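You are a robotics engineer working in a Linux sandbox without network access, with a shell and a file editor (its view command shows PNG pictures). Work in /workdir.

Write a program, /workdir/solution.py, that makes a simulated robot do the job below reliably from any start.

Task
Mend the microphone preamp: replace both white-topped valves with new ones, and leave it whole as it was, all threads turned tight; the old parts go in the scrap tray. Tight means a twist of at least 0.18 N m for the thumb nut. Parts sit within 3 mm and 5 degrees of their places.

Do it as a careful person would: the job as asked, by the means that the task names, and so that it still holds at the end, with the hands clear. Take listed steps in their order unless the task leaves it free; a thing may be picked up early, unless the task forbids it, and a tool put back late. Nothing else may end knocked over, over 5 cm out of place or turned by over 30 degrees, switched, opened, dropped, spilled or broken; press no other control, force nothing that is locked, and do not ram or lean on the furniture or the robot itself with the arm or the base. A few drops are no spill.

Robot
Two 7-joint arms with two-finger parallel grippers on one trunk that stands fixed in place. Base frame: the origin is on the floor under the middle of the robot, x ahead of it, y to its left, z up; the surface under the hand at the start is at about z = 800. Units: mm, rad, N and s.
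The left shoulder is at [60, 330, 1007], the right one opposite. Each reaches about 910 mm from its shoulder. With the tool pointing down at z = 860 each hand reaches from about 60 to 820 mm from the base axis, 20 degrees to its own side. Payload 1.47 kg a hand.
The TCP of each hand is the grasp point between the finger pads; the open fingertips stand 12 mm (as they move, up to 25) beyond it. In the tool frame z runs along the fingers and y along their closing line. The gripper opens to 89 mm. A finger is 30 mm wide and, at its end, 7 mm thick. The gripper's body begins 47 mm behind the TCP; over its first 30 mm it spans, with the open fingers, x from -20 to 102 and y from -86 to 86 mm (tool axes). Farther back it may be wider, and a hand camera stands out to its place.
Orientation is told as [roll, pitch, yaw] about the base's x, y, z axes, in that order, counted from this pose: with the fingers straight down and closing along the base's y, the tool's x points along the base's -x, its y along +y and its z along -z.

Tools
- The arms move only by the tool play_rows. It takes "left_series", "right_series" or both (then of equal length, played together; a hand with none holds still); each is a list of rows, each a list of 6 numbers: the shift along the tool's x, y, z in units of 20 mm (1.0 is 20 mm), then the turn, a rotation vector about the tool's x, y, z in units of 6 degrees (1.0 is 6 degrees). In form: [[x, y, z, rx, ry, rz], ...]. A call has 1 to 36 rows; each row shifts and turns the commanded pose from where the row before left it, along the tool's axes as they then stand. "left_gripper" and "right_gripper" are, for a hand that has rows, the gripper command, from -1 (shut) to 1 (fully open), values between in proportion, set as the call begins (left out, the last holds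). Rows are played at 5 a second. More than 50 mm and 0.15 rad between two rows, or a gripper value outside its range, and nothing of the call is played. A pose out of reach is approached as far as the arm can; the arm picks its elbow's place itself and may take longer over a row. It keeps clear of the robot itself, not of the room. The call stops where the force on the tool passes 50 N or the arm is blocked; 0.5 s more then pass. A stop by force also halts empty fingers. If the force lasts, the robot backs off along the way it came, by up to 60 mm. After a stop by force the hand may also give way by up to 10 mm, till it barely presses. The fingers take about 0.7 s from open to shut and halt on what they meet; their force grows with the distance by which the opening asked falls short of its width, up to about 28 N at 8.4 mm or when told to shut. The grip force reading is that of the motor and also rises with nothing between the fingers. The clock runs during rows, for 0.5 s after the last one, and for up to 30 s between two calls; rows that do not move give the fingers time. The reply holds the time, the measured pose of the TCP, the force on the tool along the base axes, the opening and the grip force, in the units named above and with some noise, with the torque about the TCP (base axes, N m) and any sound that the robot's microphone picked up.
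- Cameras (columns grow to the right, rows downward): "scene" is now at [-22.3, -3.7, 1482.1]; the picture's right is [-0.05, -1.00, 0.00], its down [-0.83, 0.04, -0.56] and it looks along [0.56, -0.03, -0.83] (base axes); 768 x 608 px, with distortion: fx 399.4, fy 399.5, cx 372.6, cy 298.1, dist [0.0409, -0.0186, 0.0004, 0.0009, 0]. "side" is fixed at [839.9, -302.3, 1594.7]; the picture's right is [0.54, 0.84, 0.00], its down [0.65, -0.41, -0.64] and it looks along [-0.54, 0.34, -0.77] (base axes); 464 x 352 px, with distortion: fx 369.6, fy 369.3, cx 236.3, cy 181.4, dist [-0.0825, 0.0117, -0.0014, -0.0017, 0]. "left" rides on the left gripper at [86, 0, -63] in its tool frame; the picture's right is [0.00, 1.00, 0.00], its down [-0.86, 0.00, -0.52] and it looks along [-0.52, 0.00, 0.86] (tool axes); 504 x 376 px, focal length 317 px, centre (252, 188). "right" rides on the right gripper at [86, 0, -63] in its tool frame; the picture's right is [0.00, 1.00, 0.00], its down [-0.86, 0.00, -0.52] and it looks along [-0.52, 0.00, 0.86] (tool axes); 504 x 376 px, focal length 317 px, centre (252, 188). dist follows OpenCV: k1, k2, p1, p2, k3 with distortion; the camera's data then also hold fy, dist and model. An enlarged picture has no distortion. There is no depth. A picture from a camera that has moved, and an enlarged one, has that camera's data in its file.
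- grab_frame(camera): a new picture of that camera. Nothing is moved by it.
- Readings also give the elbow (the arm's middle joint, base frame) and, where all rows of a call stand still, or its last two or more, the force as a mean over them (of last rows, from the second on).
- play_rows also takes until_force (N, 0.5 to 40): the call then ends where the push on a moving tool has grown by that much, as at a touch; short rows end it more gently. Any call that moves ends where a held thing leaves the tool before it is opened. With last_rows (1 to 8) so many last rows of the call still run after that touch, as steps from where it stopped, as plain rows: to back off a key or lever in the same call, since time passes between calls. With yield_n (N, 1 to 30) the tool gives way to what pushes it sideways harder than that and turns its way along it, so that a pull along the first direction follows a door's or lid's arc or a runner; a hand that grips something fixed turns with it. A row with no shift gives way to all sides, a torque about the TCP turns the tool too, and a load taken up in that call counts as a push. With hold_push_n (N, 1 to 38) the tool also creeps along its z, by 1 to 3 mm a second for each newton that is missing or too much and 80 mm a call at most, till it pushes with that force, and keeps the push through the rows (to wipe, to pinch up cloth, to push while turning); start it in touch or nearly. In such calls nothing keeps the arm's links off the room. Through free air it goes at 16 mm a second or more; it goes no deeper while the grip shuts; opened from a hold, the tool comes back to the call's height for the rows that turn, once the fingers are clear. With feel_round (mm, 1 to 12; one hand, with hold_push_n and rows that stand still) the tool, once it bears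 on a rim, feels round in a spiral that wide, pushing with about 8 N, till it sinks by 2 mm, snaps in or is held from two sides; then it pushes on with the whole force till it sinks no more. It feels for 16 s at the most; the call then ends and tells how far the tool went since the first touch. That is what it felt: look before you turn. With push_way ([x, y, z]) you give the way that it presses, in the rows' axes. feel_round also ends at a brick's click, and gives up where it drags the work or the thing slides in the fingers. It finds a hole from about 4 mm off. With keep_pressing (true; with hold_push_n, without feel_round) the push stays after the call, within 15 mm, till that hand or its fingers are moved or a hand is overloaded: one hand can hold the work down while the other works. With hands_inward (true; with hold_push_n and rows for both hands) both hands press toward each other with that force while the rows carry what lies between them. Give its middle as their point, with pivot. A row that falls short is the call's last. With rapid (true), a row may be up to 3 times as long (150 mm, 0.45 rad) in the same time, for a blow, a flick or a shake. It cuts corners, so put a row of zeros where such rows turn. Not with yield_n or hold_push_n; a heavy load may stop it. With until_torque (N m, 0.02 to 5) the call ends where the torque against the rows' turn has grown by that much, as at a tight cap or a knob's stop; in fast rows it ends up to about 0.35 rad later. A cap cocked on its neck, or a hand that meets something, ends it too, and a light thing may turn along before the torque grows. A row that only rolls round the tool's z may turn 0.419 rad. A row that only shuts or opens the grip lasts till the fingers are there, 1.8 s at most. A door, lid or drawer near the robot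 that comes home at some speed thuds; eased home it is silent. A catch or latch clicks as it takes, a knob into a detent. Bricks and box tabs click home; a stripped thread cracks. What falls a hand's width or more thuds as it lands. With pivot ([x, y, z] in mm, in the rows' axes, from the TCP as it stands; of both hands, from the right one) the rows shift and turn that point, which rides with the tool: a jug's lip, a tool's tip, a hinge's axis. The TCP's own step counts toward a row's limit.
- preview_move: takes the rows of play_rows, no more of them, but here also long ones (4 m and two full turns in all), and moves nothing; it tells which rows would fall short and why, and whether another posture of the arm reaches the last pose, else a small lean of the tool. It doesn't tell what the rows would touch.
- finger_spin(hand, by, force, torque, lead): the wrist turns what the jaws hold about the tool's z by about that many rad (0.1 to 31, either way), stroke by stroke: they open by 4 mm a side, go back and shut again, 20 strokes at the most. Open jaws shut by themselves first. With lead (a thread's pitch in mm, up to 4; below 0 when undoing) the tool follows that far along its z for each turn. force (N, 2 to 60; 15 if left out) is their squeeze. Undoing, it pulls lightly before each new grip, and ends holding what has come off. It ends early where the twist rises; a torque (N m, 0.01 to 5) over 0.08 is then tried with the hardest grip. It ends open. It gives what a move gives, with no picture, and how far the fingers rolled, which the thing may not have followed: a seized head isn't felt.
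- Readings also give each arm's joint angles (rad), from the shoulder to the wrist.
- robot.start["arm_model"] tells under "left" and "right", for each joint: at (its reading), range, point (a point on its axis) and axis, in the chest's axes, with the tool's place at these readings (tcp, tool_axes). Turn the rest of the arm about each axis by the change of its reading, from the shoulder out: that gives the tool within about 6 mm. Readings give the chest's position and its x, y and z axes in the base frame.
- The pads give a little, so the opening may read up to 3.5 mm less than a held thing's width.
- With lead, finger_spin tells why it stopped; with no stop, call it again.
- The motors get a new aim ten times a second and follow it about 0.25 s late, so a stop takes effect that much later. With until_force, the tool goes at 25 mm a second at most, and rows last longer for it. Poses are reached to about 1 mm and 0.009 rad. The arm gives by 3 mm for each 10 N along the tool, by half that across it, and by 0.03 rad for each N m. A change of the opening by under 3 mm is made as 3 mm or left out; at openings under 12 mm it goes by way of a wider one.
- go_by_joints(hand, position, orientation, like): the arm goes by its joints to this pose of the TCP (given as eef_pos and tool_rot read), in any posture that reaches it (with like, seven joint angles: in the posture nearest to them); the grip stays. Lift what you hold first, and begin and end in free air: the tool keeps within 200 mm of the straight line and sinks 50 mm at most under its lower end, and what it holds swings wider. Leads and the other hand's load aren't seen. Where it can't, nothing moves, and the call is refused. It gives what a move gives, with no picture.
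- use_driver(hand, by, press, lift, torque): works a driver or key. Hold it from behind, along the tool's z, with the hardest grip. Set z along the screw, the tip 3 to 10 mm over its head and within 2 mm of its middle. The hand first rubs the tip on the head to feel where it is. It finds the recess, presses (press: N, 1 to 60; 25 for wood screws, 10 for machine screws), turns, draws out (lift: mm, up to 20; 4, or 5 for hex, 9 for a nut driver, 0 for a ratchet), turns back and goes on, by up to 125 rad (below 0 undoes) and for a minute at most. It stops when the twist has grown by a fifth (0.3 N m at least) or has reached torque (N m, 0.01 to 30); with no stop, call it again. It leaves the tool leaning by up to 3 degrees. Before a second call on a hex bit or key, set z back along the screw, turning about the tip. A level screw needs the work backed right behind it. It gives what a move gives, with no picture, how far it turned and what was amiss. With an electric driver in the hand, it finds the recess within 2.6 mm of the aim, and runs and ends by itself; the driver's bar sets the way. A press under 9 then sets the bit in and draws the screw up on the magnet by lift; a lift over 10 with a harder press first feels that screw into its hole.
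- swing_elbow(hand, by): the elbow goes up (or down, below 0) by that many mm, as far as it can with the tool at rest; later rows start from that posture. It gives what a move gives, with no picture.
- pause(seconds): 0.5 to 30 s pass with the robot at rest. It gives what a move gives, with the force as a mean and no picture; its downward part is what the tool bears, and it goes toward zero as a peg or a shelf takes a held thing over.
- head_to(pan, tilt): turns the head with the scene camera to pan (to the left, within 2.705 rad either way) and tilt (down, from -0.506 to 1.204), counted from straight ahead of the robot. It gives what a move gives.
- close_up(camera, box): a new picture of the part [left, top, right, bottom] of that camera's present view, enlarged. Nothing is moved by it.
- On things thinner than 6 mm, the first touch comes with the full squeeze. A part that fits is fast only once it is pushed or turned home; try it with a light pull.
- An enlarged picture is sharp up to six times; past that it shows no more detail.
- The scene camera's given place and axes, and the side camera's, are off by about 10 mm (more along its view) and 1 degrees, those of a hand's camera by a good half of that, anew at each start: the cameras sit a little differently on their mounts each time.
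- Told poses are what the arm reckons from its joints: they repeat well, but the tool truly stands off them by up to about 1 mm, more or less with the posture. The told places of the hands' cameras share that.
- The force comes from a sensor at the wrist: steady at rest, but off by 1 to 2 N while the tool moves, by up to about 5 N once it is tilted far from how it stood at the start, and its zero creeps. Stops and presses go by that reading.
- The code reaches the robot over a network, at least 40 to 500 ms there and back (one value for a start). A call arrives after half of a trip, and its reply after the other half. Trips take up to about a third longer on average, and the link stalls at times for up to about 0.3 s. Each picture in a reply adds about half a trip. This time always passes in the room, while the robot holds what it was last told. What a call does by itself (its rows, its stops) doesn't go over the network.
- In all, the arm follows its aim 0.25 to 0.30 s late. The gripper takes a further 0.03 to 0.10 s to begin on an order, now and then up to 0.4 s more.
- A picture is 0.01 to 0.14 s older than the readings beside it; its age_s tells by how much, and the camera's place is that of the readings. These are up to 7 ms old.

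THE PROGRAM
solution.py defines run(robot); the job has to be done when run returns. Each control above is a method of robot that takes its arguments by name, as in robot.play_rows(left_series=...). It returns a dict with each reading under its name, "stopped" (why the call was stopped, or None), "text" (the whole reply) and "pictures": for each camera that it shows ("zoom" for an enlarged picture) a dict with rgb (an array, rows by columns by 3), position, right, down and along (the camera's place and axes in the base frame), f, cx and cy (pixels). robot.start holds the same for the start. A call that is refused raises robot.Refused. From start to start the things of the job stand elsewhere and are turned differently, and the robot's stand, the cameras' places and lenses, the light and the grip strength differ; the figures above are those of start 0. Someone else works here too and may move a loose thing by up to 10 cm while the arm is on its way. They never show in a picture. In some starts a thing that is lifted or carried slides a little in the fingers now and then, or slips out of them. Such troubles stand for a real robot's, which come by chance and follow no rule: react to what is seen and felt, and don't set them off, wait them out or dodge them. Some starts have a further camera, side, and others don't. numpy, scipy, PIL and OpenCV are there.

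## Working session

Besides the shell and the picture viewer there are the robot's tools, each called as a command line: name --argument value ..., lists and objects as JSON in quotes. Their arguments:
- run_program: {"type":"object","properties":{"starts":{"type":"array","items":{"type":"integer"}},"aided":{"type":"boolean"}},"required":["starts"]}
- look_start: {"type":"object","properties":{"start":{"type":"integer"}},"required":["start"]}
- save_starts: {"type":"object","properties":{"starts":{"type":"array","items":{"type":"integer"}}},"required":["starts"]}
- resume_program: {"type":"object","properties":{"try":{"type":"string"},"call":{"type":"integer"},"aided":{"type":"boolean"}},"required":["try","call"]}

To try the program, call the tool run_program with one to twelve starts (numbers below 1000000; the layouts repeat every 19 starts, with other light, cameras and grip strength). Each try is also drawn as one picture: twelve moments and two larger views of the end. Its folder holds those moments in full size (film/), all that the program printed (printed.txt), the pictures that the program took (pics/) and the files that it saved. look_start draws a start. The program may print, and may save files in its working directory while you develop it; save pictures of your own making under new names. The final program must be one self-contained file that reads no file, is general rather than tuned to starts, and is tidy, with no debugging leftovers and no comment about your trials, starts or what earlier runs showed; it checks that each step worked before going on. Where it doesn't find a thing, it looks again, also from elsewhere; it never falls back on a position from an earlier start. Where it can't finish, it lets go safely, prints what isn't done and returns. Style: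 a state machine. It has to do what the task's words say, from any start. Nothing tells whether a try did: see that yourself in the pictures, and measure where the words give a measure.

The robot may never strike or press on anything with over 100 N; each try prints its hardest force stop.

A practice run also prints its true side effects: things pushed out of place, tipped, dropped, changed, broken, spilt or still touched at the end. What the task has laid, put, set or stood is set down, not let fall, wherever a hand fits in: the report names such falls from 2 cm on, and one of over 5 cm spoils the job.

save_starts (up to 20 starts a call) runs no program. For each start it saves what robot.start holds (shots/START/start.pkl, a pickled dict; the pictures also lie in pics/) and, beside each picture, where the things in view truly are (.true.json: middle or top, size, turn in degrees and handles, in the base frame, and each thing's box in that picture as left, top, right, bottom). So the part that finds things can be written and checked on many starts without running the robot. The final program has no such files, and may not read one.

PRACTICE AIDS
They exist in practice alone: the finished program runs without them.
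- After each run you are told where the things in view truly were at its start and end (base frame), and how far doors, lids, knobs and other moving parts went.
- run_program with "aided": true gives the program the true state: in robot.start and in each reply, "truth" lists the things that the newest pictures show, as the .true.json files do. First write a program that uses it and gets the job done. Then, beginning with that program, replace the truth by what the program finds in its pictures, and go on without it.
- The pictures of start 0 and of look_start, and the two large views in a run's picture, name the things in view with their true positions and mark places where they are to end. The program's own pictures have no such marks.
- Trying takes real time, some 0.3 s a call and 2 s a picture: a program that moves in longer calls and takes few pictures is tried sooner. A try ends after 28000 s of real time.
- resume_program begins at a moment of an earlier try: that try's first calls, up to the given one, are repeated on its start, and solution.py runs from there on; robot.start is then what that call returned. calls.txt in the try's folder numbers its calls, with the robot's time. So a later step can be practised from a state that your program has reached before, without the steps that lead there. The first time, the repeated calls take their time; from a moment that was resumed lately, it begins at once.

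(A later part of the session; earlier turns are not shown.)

```bash
cd /workdir && cat src/c_hand.py
```

```text
# ---------------------------------------------------------------- the hands

CAMERA = np.array([86.0, 0.0, -63.0])
SIGHT = np.array([-0.5175, 0.0, 0.8557])
LEVEL_LEAN = 31.2 * DEG
FULL_OPENING = 88.9
WRIST = 247.0
STILL = [0.0] * 6


class Trouble(Exception):
    """A step did not work out; the job may try it again."""


class Missing(Trouble):
    """A thing is not where it was taken to be."""

    def __init__(self, name, what="is not where it was"):
        super().__init__(f"the {name} {what}")
        self.name = name


class Slipped(Missing):
    """A thing has left the fingers."""


class Link:
    """The robot, and its newest reply."""

    def __init__(self, robot):
        self.robot = robot
        self.reply = robot.start

    def call(self, control, **arguments):
        try:
            self.reply = getattr(self.robot, control)(**arguments)
        except self.robot.Refused as refusal:
            raise Trouble(f"{control} was refused: {refusal}") from None
        return self.reply

    def picture(self, camera, box=None):
        if box is None:
            return self.robot.grab_frame(camera=camera)["pictures"][camera]
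        return self.robot.close_up(camera=camera, box=box)["pictures"]["zoom"]


def fingertip(opening):
    """How far the fingertips stand beyond the TCP."""
    return float(np.interp(opening, [0, 22, 33, 44, 58, 71, 89], [25, 25.8, 25.6, 24.3, 22.1, 19.1, 13]))


def finger_points(opening, side):
    """Points on one finger and its links, in the tool's axes; the lowest lie closest together."""
    tip, inner = fingertip(opening), opening / 2
    points = []
    for height in (0, 5, 10, 15, 22, 30, 40, 52):
        points += [(x, side * y, tip - height) for x in np.linspace(-15, 15, 11 if height < 16 else 5)
                   for y in (inner, inner + 8)]
        if height >= 10:
            points += [(x, side * (inner + np.interp(height, [35, 52], [17, 21])), tip - height)
                       for x in np.linspace(-12, 12, 7)]
    knuckle = np.array([62 + 0.36 * (opening - 22), -45])
    for y, z in [*np.linspace([inner + 21, tip - 52], knuckle, 5)[1:], knuckle - [0, 20]]:
        points += [(x, side * y, z) for x in (-15, 0, 15)]
    return np.array(points)


def body_points():
    """Points on the gripper's body, the box on its back, the camera with its bracket, and the wrist."""
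    boxes = [((48, 108, 33), 0, -80), ((72, 106, 70), 0, -150), ((30, 40, 42), -48, -119),
             ((36, 36, 45), 88, -95), ((40, 20, 40), 55, -125)]
    return np.vstack([lattice(np.array(size), 14) + (x, 0, z) for size, x, z in boxes]
                     + [circle(50, z, 16) for z in range(-165, -310, -20)])


BODY_POINTS = body_points()


def hand_points(opening):
    return np.vstack([finger_points(opening, -1), finger_points(opening, 1), BODY_POINTS])


def sight_pose(target, distance, axes):
    """The place of the TCP from which the hand's camera looks at the target."""
    return target - axes @ (SIGHT * distance + CAMERA)


class Hand:
    """One arm. It keeps count of its commanded pose, from which all rows go on.

    Its mount is its camera's error, its bias is how far off it reckons its own place."""

    def __init__(self, link, name):
        self.link, self.name = link, name
        start = link.robot.start
        model = start["arm_model"][name]
        self.shoulder = np.array(start["chest position"]) + model["point"][0]
        self.roll_sign = -np.sign(np.dot(model["axis"][6], model["tool_axes"][2]))
        self.mount, self.bias = np.zeros(6), np.zeros(3)
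        self.place, self.axes = self.measured()

    def read(self, reading):
        return np.array(self.link.reply[f"{self.name}_{reading}"], float)

    @property
    def opening(self):
        return float(self.read("gripper_width"))

    def measured(self):
        turned = Rotation.from_euler("xyz", self.read("tool_rot")).as_matrix()
        return self.read("eef_pos") - self.bias, turned @ downward(np.pi)

    def sync(self):
        self.place, self.axes = self.measured()

    def outward(self, place):
        return bearing(place[:2] - self.shoulder[:2])

    def stance(self, place, axes):
        """How far the wrist is from the shoulder, and how far its last joint is from the middle of its range."""
        to_shoulder = self.shoulder - (place - WRIST * axes[:, 2])
        along = to_shoulder @ axes[:, 2]
        across = to_shoulder - along * axes[:, 2]
        stretch = np.hypot(along, np.linalg.norm(across) - 76)
        to_elbow = to_shoulder * 0.55 + UP * np.sqrt(max(325 ** 2 - stretch ** 2 / 4, 0)) * 0.5
        return stretch, float(np.arctan2(-to_elbow @ axes[:, 1], -to_elbow @ axes[:, 0]))

    def reaches(self, place, axes, farthest=636):
        stretch, roll = self.stance(place, axes)
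        return 230 < stretch < farthest and abs(roll) < 155 * DEG

    def eased(self, place, axes):
        """The pose, leaned outward as little as it takes to reach it."""
        hinge = -heading(self.outward(place) + np.pi / 2)
        options = [turn(hinge * lean) @ axes for lean in np.arange(0, 46, 2) * DEG]
        return place, next((each for each in options if self.stance(place, each)[0] < 630), axes)

    def angles(self, place, axes, roll=None):
        """The camera's side and the lean, counted so that the last joint stays within its range."""
        swing = np.cross(-UP, axes[:, 2])
        swing *= np.arccos(np.clip(-axes[2, 2], -1, 1)) / max(np.linalg.norm(swing), 1e-9)
        roll = self.stance(place, axes)[1] if roll is None else roll
        expected = self.outward(place - WRIST * axes[:, 2]) + roll
        return np.array([expected + wrap(bearing(turn(-swing) @ axes[:, 0]) - expected), swing[0], swing[1]])

    def path(self, poses, step=45.0, sweep=0.14):
        """Legs of evenly spaced poses, from the commanded pose through the given ones."""
        place = self.place
        angles = self.angles(place, self.axes, self.roll_sign * self.read("joint angles")[6])
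        legs = []
        for goal, axes in poses:
            change = self.angles(goal, axes) - angles
            if abs(wrap(change[0])) < 10 * DEG and np.linalg.norm(goal - place) < 100:
                change[0] = wrap(change[0])
            turning = abs(change[0]) + np.linalg.norm(change[1:])
            count = int(max(1, np.ceil(np.linalg.norm(goal - place) / step), np.ceil(turning / sweep)))
            leg = []
            for share in np.arange(1, count + 1) / count:
                side, *swing = angles + change * share
                leg.append((place + (goal - place) * share, turn([*swing, 0.0]) @ downward(side)))
            legs.append(leg)
            place, angles = goal, angles + change
        return legs

    def rows(self, poses):
        place, axes, rows = self.place, self.axes, []
        for goal, goal_axes in poses:
            rows.append([*map(float, axes.T @ (goal - place) / 20),
                         *map(float, rotvec_of(axes.T @ goal_axes) / (6 * DEG))])
            place, axes = goal, goal_axes
        return rows

    def play(self, rows, opening=None, **options):
        if opening is not None:
            options[f"{self.name}_gripper"] = float(np.clip(2 * opening / FULL_OPENING - 1, -1, 1))
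        return self.link.call("play_rows", **{f"{self.name}_series": rows}, **options)

    def mind_elbow(self):
        """Keep the elbow off the trunk, and the right one turned in, clear of the shelf on the wall."""
        line = unit(self.place - WRIST * self.axes[:, 2] - self.shoulder)
        elbow = self.read("elbow") - self.shoulder
        elbow, up = elbow - line * (elbow @ line), UP - line * line[2]
        swivel = np.arctan2(elbow @ np.cross(up, line), elbow @ up)
        if abs(swivel) > 62 * DEG or (self.name == "right" and 3 * DEG < swivel < 28 * DEG):
            rise = np.linalg.norm(elbow) * np.linalg.norm(up) * (np.cos(44 * DEG) - np.cos(swivel))
            if abs(rise) > 10:
                self.link.call("swing_elbow", hand=self.name, by=float(rise))
                self.sync()

    def is_at(self, place, axes, slack):
        now, now_axes = self.measured()
        return np.linalg.norm(now - place) < 6 * slack and angle_between(now_axes, axes) < 3 * DEG * slack

    def follow(self, poses, opening=None, step=45.0, slack=1.0):
        """Go through free air by way of the poses; a last stretch that falls short is tried once more."""
        for goals in (poses, poses[-1:]):
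            way = [pose for leg in self.path(goals, step) for pose in leg + leg[-1:]]
            for part in np.array_split(np.arange(len(way)), np.ceil(len(way) / 7) if step > 20 else 1):
                stopped = self.play(self.rows([way[index] for index in part]), opening)["stopped"]
                if stopped:
                    self.sync()
                    raise Trouble(f"the {self.name} hand was stopped: {stopped}")
                self.place, self.axes = way[part[-1]]
                if part[-1] < len(way) - 1:
                    self.mind_elbow()
            if self.is_at(*poses[-1], slack):
                return
            self.sync()
            self.mind_elbow()
        raise Trouble(f"the {self.name} hand fell short of its aim")

    def go(self, place, axes=None, opening=None, step=45.0):
        self.follow([(place, self.axes if axes is None else axes)], opening, step)

    def settle(self, place, axes=None, opening=None, step=45.0):
        """Go, and take up what the arm misses by."""
        axes = self.axes if axes is None else axes
        self.go(place, axes, opening, step)
        if np.linalg.norm(self.measured()[0] - place) > 0.3:
            self.sync()
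            self.go(place, axes)

    def creep(self, goal, force, slowly):
        length = np.linalg.norm(goal - self.place)
        slowly = min(slowly, length)
        marks = np.r_[np.linspace(0, length - slowly, int(np.ceil((length - slowly) / 3.5)) + 1)[1:],
                      np.linspace(length - slowly, length, int(np.ceil(slowly / 0.6)) + 1)[1:]]
        rows = self.rows([(self.place + (goal - self.place) * mark / length, self.axes) for mark in marks])
        for first in range(0, len(rows), 36):
            if self.play(rows[first:first + 36], until_force=force)["stopped"]:
                self.sync()
                return True
        self.place = goal
        return False

    def feel(self, goal, force=2.5, slowly=0.0):
        """Go straight toward the goal, the last mm slowly, till the tool is pushed against. Tells whether it is.

        The force reading jumps at times, so a touch counts only if it comes again at the same place."""
        way, touched_at = unit(goal - self.place), None
        while self.creep(goal, force, slowly):
            if touched_at is not None and (self.place - touched_at) @ way < 1.0:
                return True
            if (goal - self.place) @ way < 1.5:
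                return False
            touched_at, slowly = self.place, np.inf
        return False

    def press(self, rows, force, **options):
        """Play rows while pushing down, then ease off. Gives the height under the push, and the reply."""
        down = list(map(float, -self.axes[2]))
        reply = self.play(rows, hold_push_n=force, push_way=down, **options)
        height = self.measured()[0][2]
        self.play([STILL] * 8, hold_push_n=2, push_way=down, yield_n=1)
        self.sync()
        return height, reply

    def blinds(self):
        """What stands in the camera's way, in the tool's axes."""
        swelling = corners(np.full(3, 8.0)) - 4 * UP
        return [(finger_points(self.opening, side)[:-9, None] + swelling).reshape(-1, 3) for side in (-1, 1)]

    def view(self, target=None, reach=None):
        """A picture by the hand's camera; with a target, enlarged to the part within reach of it."""
        place, axes = self.measured()
        blinds = [body @ axes.T + place for body in self.blinds()]
        picture = self.link.picture(self.name, None if target is None else self.box_round(target, reach))
        return View(dict(picture, position=picture["position"] - self.bias), self.mount, blinds)

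    def box_round(self, target, reach):
        place, axes = self.measured()
        whole = dict(self.link.robot.start["pictures"][self.name], position=place + axes @ CAMERA,
                     right=axes[:, 1], down=axes @ np.cross(SIGHT, [0, 1, 0]), along=axes @ SIGHT)
        view = View(whole, self.mount)
        size = np.array(view.rgb.shape[1::-1], float)
        half = size / 2 * np.clip(2 * reach / view.pixel_size(target) / size[1], 1 / 6, 1)
        middle = np.clip(view.project(target), half, size - half)
        return [int(round(side)) for side in (*(middle - half), *(middle + half))]


def fit_mount(sightings, guess):
    """The camera's error on its mount, and the nut's place, from sightings of the nut's top.

    A sighting is (picture, line of sight in the camera's axes, expected error in mm)."""
    def misses(values):
        out = [values[:3] / 6, values[3:6] / (0.7 * DEG), [(values[8] - NUT_TOP) / 0.7]]
        for picture, ray, error in sightings:
            view = View(picture, values[:6])
            out.append((view.onto(view.origin + view.axes @ ray, values[8]) - values[6:])[:2] / error)
        return np.concatenate(out)

    best = least_squares(misses, np.r_[np.zeros(6), guess.xy, NUT_TOP], loss="soft_l1", f_scale=2,
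                         x_scale=[1, 1, 1, 0.01, 0.01, 0.01, 1, 1, 1])
    return best.x[:6], Spot(*best.x[6:8]), best.fun[7:]
```

```bash
cd /workdir && cat src/e_work.py
```

```text
# ---------------------------------------------------------------- taking and putting

@dataclass(eq=False)
class Grip:
    """How a hand takes a thing: the tool's pose in the thing's own axes, and the fingers on the way in."""
    hand: "Worker"
    place: np.ndarray
    axes: np.ndarray
    width: float
    opening: float
    margin: float = 6.0
    aside: float = 0.0
    frees_top: bool = False

    def pose(self, thing):
        return thing.spot.carry(self.place + UP * thing.foot), turn(UP * thing.spot.yaw) @ self.axes

    @property
    def lean(self):
        return float(np.arccos(min(-self.axes[2, 2], 1.0)))

    def way_in(self, thing):
        place, axes = self.pose(thing)
        return place + axes[:, 1] * self.aside, axes

    def lifts(self, thing, by=35.0):
        return all(self.hand.reaches(*self.pose(thing.raised(height)), 628) for height in (0, by))

    def fits(self, thing, but=None):
        return self.hand.fits(*self.way_in(thing), self.opening, self.margin, but or thing)

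    def in_tool(self, points):
        return (points - self.place) @ self.axes


class Worker(Hand):
    """A hand that minds the things on the bench, and what it holds.

    Its aim is the pose at which it is about to take or put something; aims that failed are shunned."""

    def __init__(self, link, name, bench):
        super().__init__(link, name)
        self.bench = bench
        self.load = self.grip = self.aim = None
        self.shunned = []
        self.parked = self.sits_true = False

    def play(self, rows, opening=None, **options):
        self.parked = False
        reply = super().play(rows, opening, **options)
        if self.load is not None and self.opening < self.grip.width - 8:
            lost, self.load = self.load, None
            self.sync()
            raise Slipped(lost.name, "slipped from the fingers")
        return reply

    def blinds(self):
        return super().blinds() + ([] if self.load is None else [self.grip.in_tool(corners(self.load.size))])

    def body(self, opening):
        points = hand_points(opening)
        return points if self.load is None else np.vstack([points, self.grip.in_tool(lattice(self.load.size))])

    def fits(self, place, axes, opening, margin, but=None):
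        return (self.reaches(place, axes)
                and self.bench.clearance(hand_points(opening) @ axes.T + place, but) >= margin
                and not any(np.linalg.norm(place - other) < 6 and angle_between(axes, other_axes) < 6 * DEG
                            for other, other_axes in self.shunned))

    def is_clear(self, body, place, axes, margin=10.0):
        points = body @ axes.T + place
        return points[:, 2].min() > TABLE + margin and self.bench.clearance(points) > margin

    def route(self, place, axes, opening):
        """Poses that lead to the given one, over the things on the way and no higher.

        A load is not raised before it has to be."""
        body = np.vstack([self.body(self.opening), hand_points(opening)])
        start = self.place, self.axes
        if self.load is not None and self.place[2] < place[2] - 20:
            for pose in self.path([(at(place, self.place[2]), axes)], 12, 0.07)[0]:
                if not (self.reaches(*pose) and self.is_clear(body, *pose)):
                    break
                start = pose
        lead = [start] * (start[0] is not self.place)
        for height in np.arange(min(self.place[2], place[2], 1130), 1140, 10):
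            poses = [self.eased(at(end, height), end_axes) if height > end[2] else (end, end_axes)
                     for end, end_axes in (start, (place, axes))]
            if all(self.is_clear(body, *pose) for pose in self.path(poses, 12, 0.07)[1]):
                return [*lead, *poses, (place, axes)]
        raise Trouble(f"the {self.name} hand has no free way")

    def travel(self, place, axes, opening=FULL_OPENING, slack=1.0):
        """Go round or over the things on the way; the opening holds for an empty hand."""
        self.mind_elbow()
        if self.load is None:
            self.follow(self.route(place, axes, opening), opening, 45.0, slack)
        else:
            self.follow(self.route(place, axes, self.opening), None, 30.0, slack)
        self.mind_elbow()

    def travel_over(self, place, axes, by=24.0):
        self.travel(*self.eased(place + UP * by, axes))

    def park(self):
        """Wait at the hand's own side, with the elbow turned in."""
        if self.parked:
            return
        left = self.name == "left"
        place = np.array([290.0, 400.0, 1100.0] if left else [240.0, max(self.bench.stud.y - 260, -330), 1100.0])
        outward = self.outward(place)
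        self.travel(place, downward(outward), slack=10)
        posture = [-outward, -0.9, 0, 2.3, 0, 1.7, 0] if left else [outward - 0.9, -0.9, 0.5, 2.3, 0.4, 1.7, -0.6]
        stopped = None
        with suppress(Trouble):
            stopped = self.link.call("go_by_joints", hand=self.name, position=list(self.read("eef_pos")),
                                     orientation=list(self.read("tool_rot")), like=posture)["stopped"]
        self.sync()
        self.parked = not stopped

    def withdraw(self):
        """Get clear of the work after a trouble."""
        self.sync()
        if self.aim is not None:
            self.shunned.append(self.aim)
        self.aim, self.sits_true = None, False
        if self.load is None and not self.parked and self.place[2] < 1050:
            self.let_go(max(self.opening + 6, 34.0), 50.0)
        elif self.load is not None and not self.is_clear(self.body(self.opening), self.place, self.axes):
            self.lift(30.0)

    def hover(self, target, axes, nearest=75):
        """Wait over a target, where the hand would go on to it."""
        for distance in range(nearest, 260, 15):
            pose = self.eased(target - axes[:, 2] * distance, axes)
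            if self.is_clear(self.body(70.0), *pose):
                break
        self.travel(*pose, 70.0, slack=4)

    def look_down(self, target, distance, reach=None, side=None):
        """Look at a target from as nearly straight above as the arm can."""
        outward = self.outward(target)
        side = outward if side is None else side
        axes = downward(side, LEVEL_LEAN, side)
        place = sight_pose(target, distance, axes)
        for _ in range(40):
            if self.stance(place, axes)[0] > 630:
                place = place - 10 * heading(outward)
        self.travel(place, axes, slack=4)
        return self.view() if reach is None else self.view(target, reach)

    def calibrate(self):
        """Look at the nut from several sides, to learn how the camera sits. Gives the nut's spot as this arm has it."""
        stud, sightings = self.bench.stud, []
        outward = self.outward(stud.xy)
        level = LEVEL_LEAN if self.name == "left" else 0.0
        self.mount, self.bias = np.zeros(6), np.zeros(3)
        self.sync()
        for twist, lean, farthest, aside in ((0, level, 250, 0), (-100, 0, 270, 110), (-100, 0, 158, 0), (0, 0, 158, 0),
                                             (100, 0, 158, 0), (100, 0, 270, -110), (0, level, 190, 0)):
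            axes, top = downward(outward + twist * DEG, lean, outward), stud.point(z=NUT_TOP)
            places = [sight_pose(top, distance, axes) + axes[:, 1] * aside for distance in range(farthest, 140, -20)]
            place = next((place for place in places if self.reaches(place, axes)), places[-1])
            self.follow([self.eased(place, axes)], FULL_OPENING, slack=4)
            view = self.view(top, 35 if sightings else 70)
            nut = find_nut(view, stud.xy, 35 if sightings else 60, GUARD_TOP)
            if nut is not None:
                sightings.append((view.picture, view.axes.T @ unit(nut.point(z=NUT_TOP) - view.origin),
                                  0.6 if lean else 0.4 if aside else 0.15))
                self.mount, stud, misses = fit_mount(sightings, nut)
        if len(sightings) < 5 or np.median(abs(misses)) > 2:
            raise Trouble(f"the {self.name} camera did not keep sight of the nut")
        self.bench.stud = stud
        return stud

    def sight_guard(self, guard):
        """The spot of a guard that stands upright on the bench about there, by its hole and its edges; or None."""
        hole, roundness = find_circle(self.view(guard.top, 30), guard.top, GUARD_CIRCLES, 15)
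        spot, strength = find_guard_turn(self.view(guard.top, 105), hole.turned_to(guard.spot.yaw), guard.top[2],
                                         10 * DEG)
        return spot if roundness > 0.5 and strength > GUARD_SHOWS else None

    def reach_round(self, thing, grip):
        """Bring the open fingers round a thing."""
        place, axes = self.aim = grip.way_in(thing)
        start = place - axes[:, 2] * (thing.top[2] + 10 + fingertip(grip.opening) - place[2]) / -axes[2, 2]
        self.travel(*self.eased(start, axes), grip.opening)
        self.settle(start, axes)
        if self.feel(place, 4.0):
            self.go(start)
            raise Missing(thing.name, "or something beside it stood in the fingers' way")
        self.aim = None

    def close_on(self, thing, grip):
        self.play([STILL] * 4, 0.0)
        if abs(self.opening - grip.width + 1) > 3:
            self.play([STILL] * 3, grip.opening)
            raise Missing(thing.name, "was not between the fingers")
        self.load, self.grip, self.sits_true = thing, grip, True
        self.bench.things = [other for other in self.bench.things if other is not thing]

    def take(self, thing, grip):
        self.reach_round(thing, grip)
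        self.close_on(thing, grip)

    def lift(self, by, step=8.0):
        self.go(*self.eased(self.place + UP * by, self.axes), step=step)

    def lift_off(self, by, force):
        """Lift the load, unless it is held fast."""
        if self.feel(self.place + UP * by, force):
            stuck = self.load
            self.bench.things.append(stuck)
            self.let_go(self.grip.opening)
            raise Trouble(f"the {stuck.name} is stuck")

    def spin(self, by, until, **options):
        """Turn the nut till the robot gives that reason for a stop. Tells whether it did, and how far it turned."""
        turned = 0.0
        for _ in range(6):
            reply = self.link.call("finger_spin", hand=self.name, by=by, lead=float(np.sign(by) * NUT_PITCH), force=20,
                                   **options)
            self.sync()
            turned += abs(reply["fingers rolled"])
            if until in (reply["stopped"] or ""):
                return True, turned
            if self.opening < NUT_SIZE[1] - 6:
                break
        return False, turned

    def let_go(self, opening, back=40.0):
        self.load = None
        self.play([STILL] * 3, opening)
        self.follow([self.eased(self.place - self.axes[:, 2] * back, self.axes)], step=15.0, slack=3)

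    def set_down(self, place, axes):
        """Lower the load till it bears on what is under it, at about that pose."""
        self.aim = place, axes
        self.travel_over(place, axes)
        self.go(place + UP * 24, axes)
        if not self.feel(place - UP * 18, slowly=24.0) or self.place[2] > place[2] + 14:
            self.go(place + UP * 24)
            raise Trouble(f"the {self.load.name} found no firm stand")
        self.aim = None

    def put(self, placed):
        self.set_down(*self.grip.pose(placed))
        self.bench.things.append(placed)
        self.let_go(self.grip.opening)

    def rub_in(self, place, axes, depth):
        """Set the load on at a place and rub it round. Tells whether it sank below that place by the depth."""
        self.go(at(self.place, place[2] + 2.5))
        self.settle(place + UP * 2.5, axes)
        if not self.feel(place - UP * (depth + 2), slowly=9.0) or self.place[2] < place[2] - depth:
            return True
        points = [*circle(1.0, count=6)] * 2 + [np.zeros(3)]
        return self.press(self.rows([(self.place + point, self.axes) for point in points]), 4)[0] < place[2] - depth

    def seek(self, place, axes, depth):
        """Try place after place round the given one, most of them the way in which a load slides, till it sinks."""
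        around = Spot(*place[:2], bearing(axes[:, 0]))
        offsets = ((0, 0), (2.2, 0), (-2.2, 0), (0, 2), (0, -2), (4.4, 0), (-4.4, 0))
        if not any(self.rub_in(around.point(*offset, place[2]), axes, depth) for offset in offsets):
            raise Trouble(f"the {self.load.name} did not find its seat")

    def mate(self, place, axes, depth):
        """From above, feel for the height at which the load bears beside its seat, then seek the seat.

        The place is where it should bear. Gives the height at which it did."""
        self.settle(place + UP * 11 + axes[:, 1] * 4.5, axes, step=10.0)
        if not self.feel(self.place - UP * 19, slowly=19.0):
            raise Trouble(f"the {self.load.name} did not meet its seat")
        height = self.place[2]
        self.seek(at(place, height), axes, depth)
        return height


# ---------------------------------------------------------------- choosing grips and places

PIN_END_HOLD = 8.0
TOP_HOLD = 54.0
NUT_LEANS = np.array([0, 12, -12, 18, -18, 24, -24, 36]) * DEG
GUARD_LEANS = np.array([0, 12, 24, 36]) * DEG
ROLLING_HOLD = 28.0
TRAY_OPENING = 30.0
ALL_ROUND = np.arange(-180, 180, 30) * DEG


def nut_grip(hand, side, lean=0.0, opening=44.0, margin=4.0, shift=0.0):
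    """A grip on the standing nut; the more it leans, the nearer to the pads' lower corners, less the shift."""
    axes = downward(side, lean, side)
    corner = np.array([-15.0 if lean >= 0 else 15.0, 0.0, fingertip(NUT_SIZE[1])])
    aside = (min(15 * np.cos(lean), 4.5 / max(abs(np.tan(lean)), 0.1)) + shift) * np.sign(corner[0])
    return Grip(hand, heading(side) * aside + UP * 2.3 - axes @ corner, axes, NUT_SIZE[1], opening, margin)


def easiest_sides(hand, thing):
    """Sides for the camera in a thing's own axes, the easiest for the wrist first."""
    outward = hand.outward(thing.top) - thing.spot.yaw
    return sorted(np.arange(-180, 180, 15) * DEG, key=lambda side: abs(wrap(side - outward)))


def choose_nut_grip(hands, nut):
    """The most upright grip that there is room for."""
    leans = NUT_LEANS if nut.foot == TABLE else [0.0]
    for fingers, lean, hand in itertools.product(((44, 4, 0), (35, 2, 0), (35, 2, 6)), leans, hands):
        for side in easiest_sides(hand, nut):
            grip = nut_grip(hand, side, lean, *fingers)
            if grip.lifts(nut, 12) and (nut.foot > TABLE or grip.fits(nut)):
                return grip
    raise Trouble("no hand gets at the nut")


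def hub_grip(hands, nut):
    """A grip on the hub of a nut that lies upside down, with the fingertips a little over its head; or None."""
    place = UP * (NUT_HEIGHT - HUB_HEIGHT + 2 + fingertip(2 * HUB_RADIUS))
    grips = (Grip(hand, place, downward(side), 2 * HUB_RADIUS, 23.0, 3.0)
             for hand in hands for side in easiest_sides(hand, nut))
    return next((grip for grip in grips if grip.lifts(nut, 12) and grip.fits(nut)), None)


def guard_grip(hand, size, side, lean, along=0.0, deep=9.0):
    """A grip from above on a guard that stands or lies in that size."""
    axes = downward(side, lean, side)
    return Grip(hand, np.array([along, 0, size[2] - deep]) - 8 * axes[:, 2], axes, size[1],
                min(size[1] + 15, FULL_OPENING), 4.0)


def guard_grips(hands):
    return [guard_grip(hand, GUARD_SIZE, side, lean) for side in (0, np.pi) for lean in GUARD_LEANS for hand in hands]


def rolling_grip(hands, guard):
    """A grip from which a hand can offer the guard's left face to the other hand; or None."""
    grips = [guard_grip(hand, guard.size, side, lean, along, 18.0) for lean in GUARD_LEANS[:-1]
             for hand, side, along in zip(hands, (np.pi, 0.0), (ROLLING_HOLD, -ROLLING_HOLD))]
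    return next((grip for grip in grips if grip.lifts(guard) and grip.fits(guard)), None)


def top_grip(hand, side=0.0):
    return Grip(hand, UP * TOP_HOLD, downward(side), STANDING_VALVE[1], 36.0)


def depth_above_table(axes, opening, width, aside):
    """How far beyond the TCP a lying valve's axis is when the fingertips just clear the bench."""
    lowest = min(axes[2] @ (x, aside + y * (opening / 2 + 7), fingertip(width)) for x in (-15, 15) for y in (-1, 1))
    return (2.2 - lowest - VALVE_RADIUS) / -axes[2, 2]


def best_first(costed_choices):
    return [choice for _, choice in sorted(costed_choices, key=lambda pair: pair[0])]


def side_grips(*fingers):
    """Grips on the sides of a lying valve, for fingers that come in as (opening, margin, aside, added cost)."""
    for hold, side, pitch, roll, (opening, margin, aside, cost) in itertools.product(
            (PIN_END_HOLD, 5, 11, 15, 22, 30, 38, 44), (0, np.pi), range(-40, 41, 10), range(-16, 17, 8), fingers):
        axes = turn([roll * DEG, 0, 0]) @ turn([0, -pitch * DEG, 0]) @ downward(side)
        depth = depth_above_table(axes, opening, opening, aside)
        if depth - 10.5 * abs(np.tan(pitch * DEG)) < 23.5:
            frees_top = hold < 12 and -10 <= pitch <= 20
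            cost += abs(pitch) + 2 * abs(roll) + abs(hold - (PIN_END_HOLD if frees_top else 30)) + side
            place = np.array([hold - VALVE_LENGTH / 2, 0, VALVE_RADIUS]) - axes[:, 2] * depth
            yield cost, Grip(None, place, axes, LYING_VALVE[1], opening, margin, aside, frees_top)


def end_grips():
    """Grips on the ends of a lying valve."""
    for side, roll, shift, (opening, margin, cost) in itertools.product(
            (-np.pi / 2, np.pi / 2), range(-40, 41, 10), (0, 4, -4, 7, -7), ((72, 4, 0), (68, 2, 50))):
        axes = turn([roll * DEG, 0, 0]) @ downward(side)
        depth = depth_above_table(axes, opening, VALVE_LENGTH, 0) - shift * axes[2, 0] / -axes[2, 2]
        if depth < 17:
            place = UP * VALVE_RADIUS - axes[:, 2] * depth + axes[:, 0] * shift
            yield cost + abs(roll) + 2 * abs(shift), Grip(None, place, axes, VALVE_LENGTH, opening, margin)


SIDE_GRIPS = best_first(side_grips((34, 5, 0, 0), (29, 3, 0, 12), (32, 2.5, 3.5, 20), (32, 2.5, -3.5, 20)))
HANDING_GRIPS = [grip for grip in SIDE_GRIPS if grip.frees_top]
TIGHT_GRIPS = best_first([*end_grips(), *side_grips((30, 1, 3.5, 40), (30, 1, -3.5, 40))])


def lying_grip(hands, valve, grips):
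    """The first of the grips with which one of the hands gets at a lying valve, or None."""
    return next((grip for grip in (replace(each, hand=hand) for each in grips for hand in hands)
                 if grip.fits(valve)), None)


def plan_slide(bench, hands, suits):
    """A grip on the empty holder, and a shift of it along the bench after which the bench suits; or None."""
    for holder in bench.all("holder"):
        grips = [Grip(hand, np.array([along, 0, 29.0]), downward(side), HOLDER_SIZE[1], 56.0, 3.0)
                 for along in (0, 15, -15, 30, -30) for hand in hands for side in (0, np.pi)]
        for shift in (*circle(24, count=8), *circle(36, count=12)):
            halfway, slid = (holder.shifted(shift * share) for share in (0.5, 1.0))
            if (bench.grid.read(bench.top, slid.points()).all()
                    and all(bench.clearance(each.points(), holder) > 2 for each in (halfway, slid))):
                grip = next((grip for grip in grips if grip.fits(holder) and grip.fits(slid, holder)), None)
                with bench.supposing(holder, slid):
                    if grip is not None and suits():
                        return grip, shift
    return None


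def plan_stand(bench, thing, grips, keep_free, suits=lambda placed: True):
    """One of the grips, and the thing as that grip stands it on the bench, away from the points to keep free."""
    grid, room = bench.grid, bench.room_for(thing.size, keep_free)
    yaws = np.arange(-90, 91, 15) * DEG if thing.name == "guard" else ALL_ROUND
    places = grid.points(TABLE)[::4, ::4, :2]
    by_yaw = np.array([cv2.dilate(room, np.uint8(grid.beyond(thing.size, yaw, 1) < 0))[::4, ::4]
                       + 10 * abs(wrap(yaw - thing.spot.yaw)) for yaw in yaws])
    by_grip = np.array([0.5 * np.maximum(np.linalg.norm(places - grip.hand.shoulder[:2], axis=-1) - 660, 0)
                        + 200 * grip.lean for grip in grips])
    costs = by_grip[:, None] + by_yaw + 0.3 * np.linalg.norm(places - bench.stud.xy, axis=-1)
    for index in np.argsort(costs, axis=None)[:np.isfinite(costs).sum()]:
        which, turned, row, column = np.unravel_index(index, costs.shape)
        grip, placed = grips[which], replace(thing, spot=Spot(*places[row, column], yaws[turned]), foot=TABLE)
        if grip.lifts(placed, 24) and grip.fits(placed, thing) and suits(placed):
            return grip, placed
    raise Trouble(f"there is no room for the {thing.name}")


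def tray_places(bench):
    """How ill a place in the tray suits, and a valve as it would lie there, clear of the walls.

    Best is across an end of the tray, worst is on the scrap."""
    tray = bench.one("tray")
    for slant, along in itertools.product(range(-180, 180, 15), range(-32, 33, 8)):
        spot = Spot(*tray.spot.point(along)[:2], tray.spot.yaw + slant * DEG)
        valve = Thing("stray valve", LYING_VALVE, spot, TRAY_FLOOR)
        if tray.distance(valve.corners(-3)).min() > 3:
            on_scrap = valve.level_distance(bench.scrap).min(initial=9) < 2
            yield abs(abs(slant) - 90) / 2 - 2 * abs(along) + 1000 * on_scrap, valve.raised(10 * on_scrap)


def plan_lay_down(hand):
    """A pose in which a valve held by its top leans into the tray, as flat as can be; or None."""
    choices = []
    for (cost, valve), lean in itertools.product(tray_places(hand.bench), np.array([60, 45, 38, 30]) * DEG):
        axes = downward(valve.spot.yaw, lean, valve.spot.yaw)
        rest = max(6 * np.sin(lean), VALVE_RADIUS * np.sin(lean) - 7 * np.cos(lean))
        place = valve.spot.point(VALVE_LENGTH / 2 - 4, 0, valve.foot + rest) - axes[:, 2] * TOP_HOLD
        choices += [(cost - lean / DEG + tightness, (place, axes, margin))
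                    for margin, stretch, tightness in ((4, 330, 0), (2, 300, 200), (1, 270, 400))
                    if hand.stance(place, axes)[0] > stretch]
    return next(((place, axes) for place, axes, margin in best_first(choices)
                 if hand.fits(place, axes, TRAY_OPENING, margin)), None)


def plan_flat_in_tray(grip):
    """A pose in which a grip on a lying valve lays it in the tray; or None."""
    places = best_first(tray_places(grip.hand.bench))
    return next((grip.pose(valve) for valve in places if grip.lifts(valve) and grip.fits(valve)), None)


def valve_offer(giver, taker):
    """The taker's grip on the giver's valve, and the two hands' poses as counted from the valve's middle."""
    way_in_tool = giver.grip.axes[0]
    lean = np.pi / 4 + np.arcsin(way_in_tool[2]) / 2
    way = unit([0, taker.shoulder[1], 0]) * np.sin(lean) + UP * np.cos(lean)
    axes = frame(way, UP) @ frame(way_in_tool, -UP).T
    return top_grip(taker), [(-axes @ giver.grip.in_tool(UP * VALVE_RADIUS), axes),
                             (way * (TOP_HOLD - VALVE_LENGTH / 2), frame(-way, -UP))]


def nut_offer(giver, taker):
    """The taker's grip on the head of the giver's nut, and the two hands' poses as counted from the nut's middle."""
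    taken = Grip(taker, UP * (HUB_HEIGHT + 3 + fingertip(NUT_SIZE[1])), downward(0.0), NUT_SIZE[1], 36.0)
    poses = []
    for hand, distance in ((giver, giver.grip.place[2] - 2), (taker, taken.place[2])):
        back = unit([0, hand.shoulder[1], 0])
        poses.append((back * (distance - NUT_HEIGHT / 2), frame(-back, UP)))
    return taken, poses


def guard_offer(giver, taker):
    """The taker's grip on the left face of the giver's guard, and the poses as counted from the guard's middle."""
    given, size = giver.grip, giver.load.size
    taken = guard_grip(taker, rolled(size), bearing(given.axes[:, 0]), 0, -np.sign(given.place[0]) * ROLLING_HOLD, 18.0)
    along = np.array([np.sign(taken.axes[0, 0]), 0.0, 0.0])
    poses = []
    for grip, height in ((given, size[2]), (taken, size[1])):
        axes = frame(unit([0, grip.hand.shoulder[1], 0]) + UP, along)
        poses.append((axes @ (grip.place - UP * height / 2), axes @ grip.axes))
    return taken, poses


def plan_meeting(giver, grip, poses):
    """The poses of the giver and of the hand that takes over with that grip, shifted to where there is room."""
    stud, taker = giver.bench.stud, grip.hand
    for z, y, x in itertools.product(range(900, 1100, 20), (60, 100, 20), (0, -50, 50, -100, 100)):
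        middle = np.array([np.clip(stud.x, 420, 500) + x, stud.y + y, z])
        giver_pose, (place, axes) = shifted = [(middle + place, axes) for place, axes in poses]
        if (giver.reaches(*giver_pose) and giver.is_clear(giver.body(giver.grip.width + 18), *giver_pose, 18)
                and giver.stance(*giver_pose)[0] > 330 and taker.fits(place, axes, grip.opening + 8, 18)
                and taker.stance(place - axes[:, 2] * 100, axes)[0] > 330):
            return shifted
    raise Trouble(f"there is no room to hand the {giver.load.name} over")
```

```bash
cd /workdir && cat t_seat.py; cat lg.py; ls runs | tail -50; awk 'length>120' src/*.py
```

```text
from dev import *
from collections import Counter
C=Counter()
for f in sorted(glob.glob('runs/0[23][0-9]_*/views.pkl')):
    if int(f[5:8]) not in (22,28,34,39): continue
    vs=pickle.load(open(f,'rb'))
    ins=[d for d in vs if d['state']=='inspect' and d.get('truth')]
    if not ins: continue
    T=ins[-1]['truth']
    for t in T:
        if 'silver' in t['name'] and abs(t['centre'][2]-884)<8:
            C[(t['centre'][2],t['tilt'],tuple(t['foot_top_z']))]+=1
            if t['tilt']>1 or t['centre'][2]!=884: print(f,t)
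print(C)
import sys,glob,re
# usage: lg.py run state [count] [occurrence]   |  lg.py run -N (tail)
L=open(glob.glob(f'/workdir/runs/{sys.argv[1]}*/log.txt')[0]).read().split('\n')
if sys.argv[2][0]=='-':
    e=next((i for i,l in enumerate(L) if l.startswith(('FAILED','things'))),len(L)); L=L[max(0,e+int(sys.argv[2])):e]
elif sys.argv[2].isdigit():
    i=[k for k,l in enumerate(L) if l.startswith(sys.argv[2]+' ')][0]; L=L[i:i+int(sys.argv[3])]
else:
    i=[k for k,l in enumerate(L) if l.startswith('===== '+sys.argv[2])][int(sys.argv[4]) if len(sys.argv)>4 else 0]; L=L[i:i+(int(sys.argv[3]) if len(sys.argv)>3 else 15)]
for l in L:
    w=l.split()
    if len(w)>3 and w[1] in('close_up','grab_frame'): l=' '.join([w[0],w[2][0],w[3]])
    l=re.sub(r' q \[.*| el \[[^]]*\]| \d+s play_r|serie=\d+ |; the commanded.*| socket None|stopped in row \d+ \(\w+ hand\): ','',l).replace(', ',',')
    l=re.sub(r'the force on the tool changed.*','TOUCH',l); l=re.sub(r' +',' ',l)
    print(l[:200])
024_start69
024_start70
024_start72
024_start78
025_start69
026_start78
027_start69
028_start80
028_start81
028_start83
028_start88
028_start90
028_start91
028_start92
028_start93
028_start94
028_start95
028_start96
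028_start97
029_start97
030_start91
031_start88
032_start88
033_start100
033_start101
033_start102
033_start103
033_start104
033_start105
033_start106
033_start107
033_start108
033_start109
033_start110
033_start111
034_start108
035_start108
036_start108
037_start108
038_start108
039_start112
039_start113
039_start114
039_start115
039_start116
039_start117
039_start118
039_start119
039_start120
039_start121
```

```bash
cd /workdir && python t_seat.py; cat z_dev.py; ls runs/033_start105; cat runs/033_start105/printed.txt
```

```text
runs/022_start53/views.pkl {'name': 'silver-topped valve', 'centre': [382.0, -36.0, 884.0], 'size': [22.0, 22.0, 60.0], 'yaw': 164.0, 'tilt': 2, 'foot_top_z': [854.0, 915.0]}
runs/028_start91/views.pkl {'name': 'silver-topped valve', 'centre': [480.0, -39.0, 884.0], 'size': [22.0, 22.0, 60.0], 'yaw': 133.0, 'tilt': 3, 'foot_top_z': [854.0, 915.0]}
Counter({(884.0, 0, (854.0, 914.0)): 101, (884.0, 1, (854.0, 914.0)): 6, (884.0, 2, (854.0, 915.0)): 1, (884.0, 3, (854.0, 915.0)): 1, (884.0, 1, (854.0, 915.0)): 1})


# ---- development hooks
import pickle, traceback, re as _re, io as _io, glob as _glob
np.set_printoptions(precision=1, suppress=True, linewidth=170)
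SPY_HELD = False
_LOG = open('log.txt', 'w'); _VIEWS = []; _STATES = {}; _NOW = dict(state='', job=None)
def log(*a): print(*a, file=_LOG, flush=True)
def _truth(rep):
    return ' '.join(f"{t['name'].split()[0][:6]}{t['name'].split()[-1][:3]}{[round(float(c)) for c in t['centre']]}y{t.get('yaw')}t{t.get('tilt')}".replace(' ', '')
                    for t in rep.get('truth', []) if 'centre' in t and any(k in t['name'] for k in ('topped', 'nut', 'guard', 'tray', 'valve holder', 'microphone')))
class _Spy:
    def __init__(self, robot): self._r = robot; self.start = robot.start; self.Refused = robot.Refused; self.n = 0; self.last_truth = None; self.last = None
    def __getattr__(self, name):
        def f(**k):
            self.n += 1
            try: rep = getattr(self._r, name)(**k)
            except self._r.Refused as e:
                log(self.n, name, 'REFUSED', e); self.n -= 1; raise
            h = k.get('hand') or k.get('camera') or ('left' if 'left_series' in k else 'right')
            opts = {a: (len(b) if 'series' in a else round(b, 2) if isinstance(b, float) else b) for a, b in k.items() if a not in ('push_way', 'position', 'orientation', 'like', 'hand', 'camera')}
            if name in ('grab_frame', 'close_up'): log(self.n, name, h, f'#{len(_VIEWS)}', _truth(rep))
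            elif name == 'preview_move': log(self.n, name, rep['text'][:200])
            elif h + '_eef_pos' in rep:
                self.last = rep
                log(self.n, f"{rep['time']:.0f}s", name[:6], h[0], ' '.join(f"{a.split('_')[-1][:5]}={b}" for a, b in opts.items()), rep[h + '_eef_pos'], 'w', rep[h + '_gripper_width'], 'F', rep[h + '_force'], 'el', [int(e) for e in rep[h + '_elbow']],
                    rep.get('fingers rolled', ''), ' '.join(_re.findall(r'heard: .*', rep['text'])), (rep['stopped'] or '')[:160], 'q', [round(q, 2) for q in rep[h + '_joint angles']])
            self.last_truth = rep.get('truth')
            job = _NOW['job']
            if SPY_HELD and name == 'play_rows' and job and self.start.get('truth'):
                hand = getattr(job, h)
                if hand.load is not None:
                    self.n += 1
                    T = [t for t in self._r.grab_frame(camera=h).get('truth', []) if 'centre' in t and hand.load.name.split()[-1].replace('valve', 'topped') in t['name']]
                    p = np.array(rep[h + '_eef_pos']); A = Rotation.from_euler("xyz", rep[h + '_tool_rot']).as_matrix() @ downward(np.pi)
                    if T:
                        t = min(T, key=lambda t: np.linalg.norm(t['centre'] - p)); log('   HELD', hand.load.name, (t['centre'] - p) @ A, 'tilt', t['tilt'], 'lean', round(np.arccos(min(1, -A[2, 2])) / DEG), 'yaw', round(wrap(t['yaw'] * DEG - bearing(A[:, 1]) + np.pi / 2) / DEG), 'c', t['centre'])
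            return rep
        return f
_view = Hand.view
def _keep(self, target=None, reach=None):
    v = _view(self, target, reach)
    _VIEWS.append(dict(state=_NOW['state'], hand=self.name, picture=v.picture, mount=self.mount.copy(), blinds=[cv2.convexHull(np.float32(v.project(b)), returnPoints=False).ravel() for b in v.blinds], target=target, stud=(self.bench.stud.x, self.bench.stud.y, self.bench.stud.yaw), pose=self.measured(), truth=self.link.robot.last_truth, opening=self.opening, call=self.link.robot.n))
    _VIEWS[-1]['blinds'] = [b[i] for b, i in zip(v.blinds, _VIEWS[-1]['blinds'])]
    return v
Hand.view = _keep
class _P(pickle.Pickler):
    def persistent_id(self, o):
        if isinstance(o, _Spy): return 'robot'
        if isinstance(o, type) and o.__module__ == Job.__module__: return o.__name__
class _U(pickle.Unpickler):
    def persistent_load(self, i): return self.robot if i == 'robot' else globals()[i]
_step = Job.step
def _logged(self, state):
    n = self.link.robot.n
    _NOW['state'] = state.__name__; state.__name__ != 'decide' and log('=====', state.__name__, 'call', n, ''.join(c[0] for c in self.bench.sockets.values()))
    self.trouble, tr = None if state.__name__ != 'recover' else Trouble('x'), self.trouble
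    keep = self.link.reply; self.link.reply = {k: v for k, v in keep.items() if k not in ('pictures', 'truth')}
    b = _io.BytesIO(); _P(b).dump(self); self.link.reply = keep; self.trouble = tr
    import zlib; n in _STATES or _STATES.setdefault(n, (state.__name__, zlib.compress(b.getvalue(), 1)))
    def traced():
        try: return state()
        except Trouble as e: log('TROUBLE', e); raise
        except Exception: log('BUG', traceback.format_exc()); raise
    traced.__name__ = state.__name__
    return _step(self, state if state.__name__ == 'give_up' else traced)
Job.step = _logged
def load_job(run, call, robot):
    import zlib
    name, data = pickle.load(open(_glob.glob(f'/workdir/runs/{run}*/states.pkl')[0], 'rb'))[call]
    u = _U(_io.BytesIO(zlib.decompress(data))); u.robot = robot
    return u.load(), name
def run(robot):
    spy = _Spy(robot)
    try:
        if robot.start['time'] > 0:
            run_name, call = open('/workdir/resume.txt').read().split()[:2]
            spy.start = dict(pickle.load(open('/workdir/shots/19/start.pkl', 'rb')), truth=robot.start.get('truth'))
            job, name = load_job(run_name, int(call), spy); spy.n = int(call); _NOW['job'] = job
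            if not hasattr(job.bench, 'front'): job.bench.front = 300.0; job.bench.bare = job.bench.free.copy()
            if not hasattr(job.bench, 'guard_fell'): job.bench.guard_fell = job.guard_rolled = False
            if not hasattr(job, 'nut_upended'): job.nut_upended = False
            if 'EXPERIMENT' in globals(): return EXPERIMENT(job)
            state = getattr(job, name)
            while state is not None: state = job.step(state)
        else:
            job = _NOW['job'] = Job(spy); job.run()
    except Exception as e:
        print('FAILED in', _NOW['state'], repr(e)); log('FAILED', traceback.format_exc())
    finally:
        log('things', [(t.name, t.spot.xy, round(t.spot.yaw / DEG)) for t in _NOW['job'].bench.things])
        pickle.dump(_VIEWS, open('views.pkl', 'wb')); pickle.dump(_STATES, open('states.pkl', 'wb'))
calls.txt
film
film.png
pics
printed.txt
solution.py
The preamp is mended.
```

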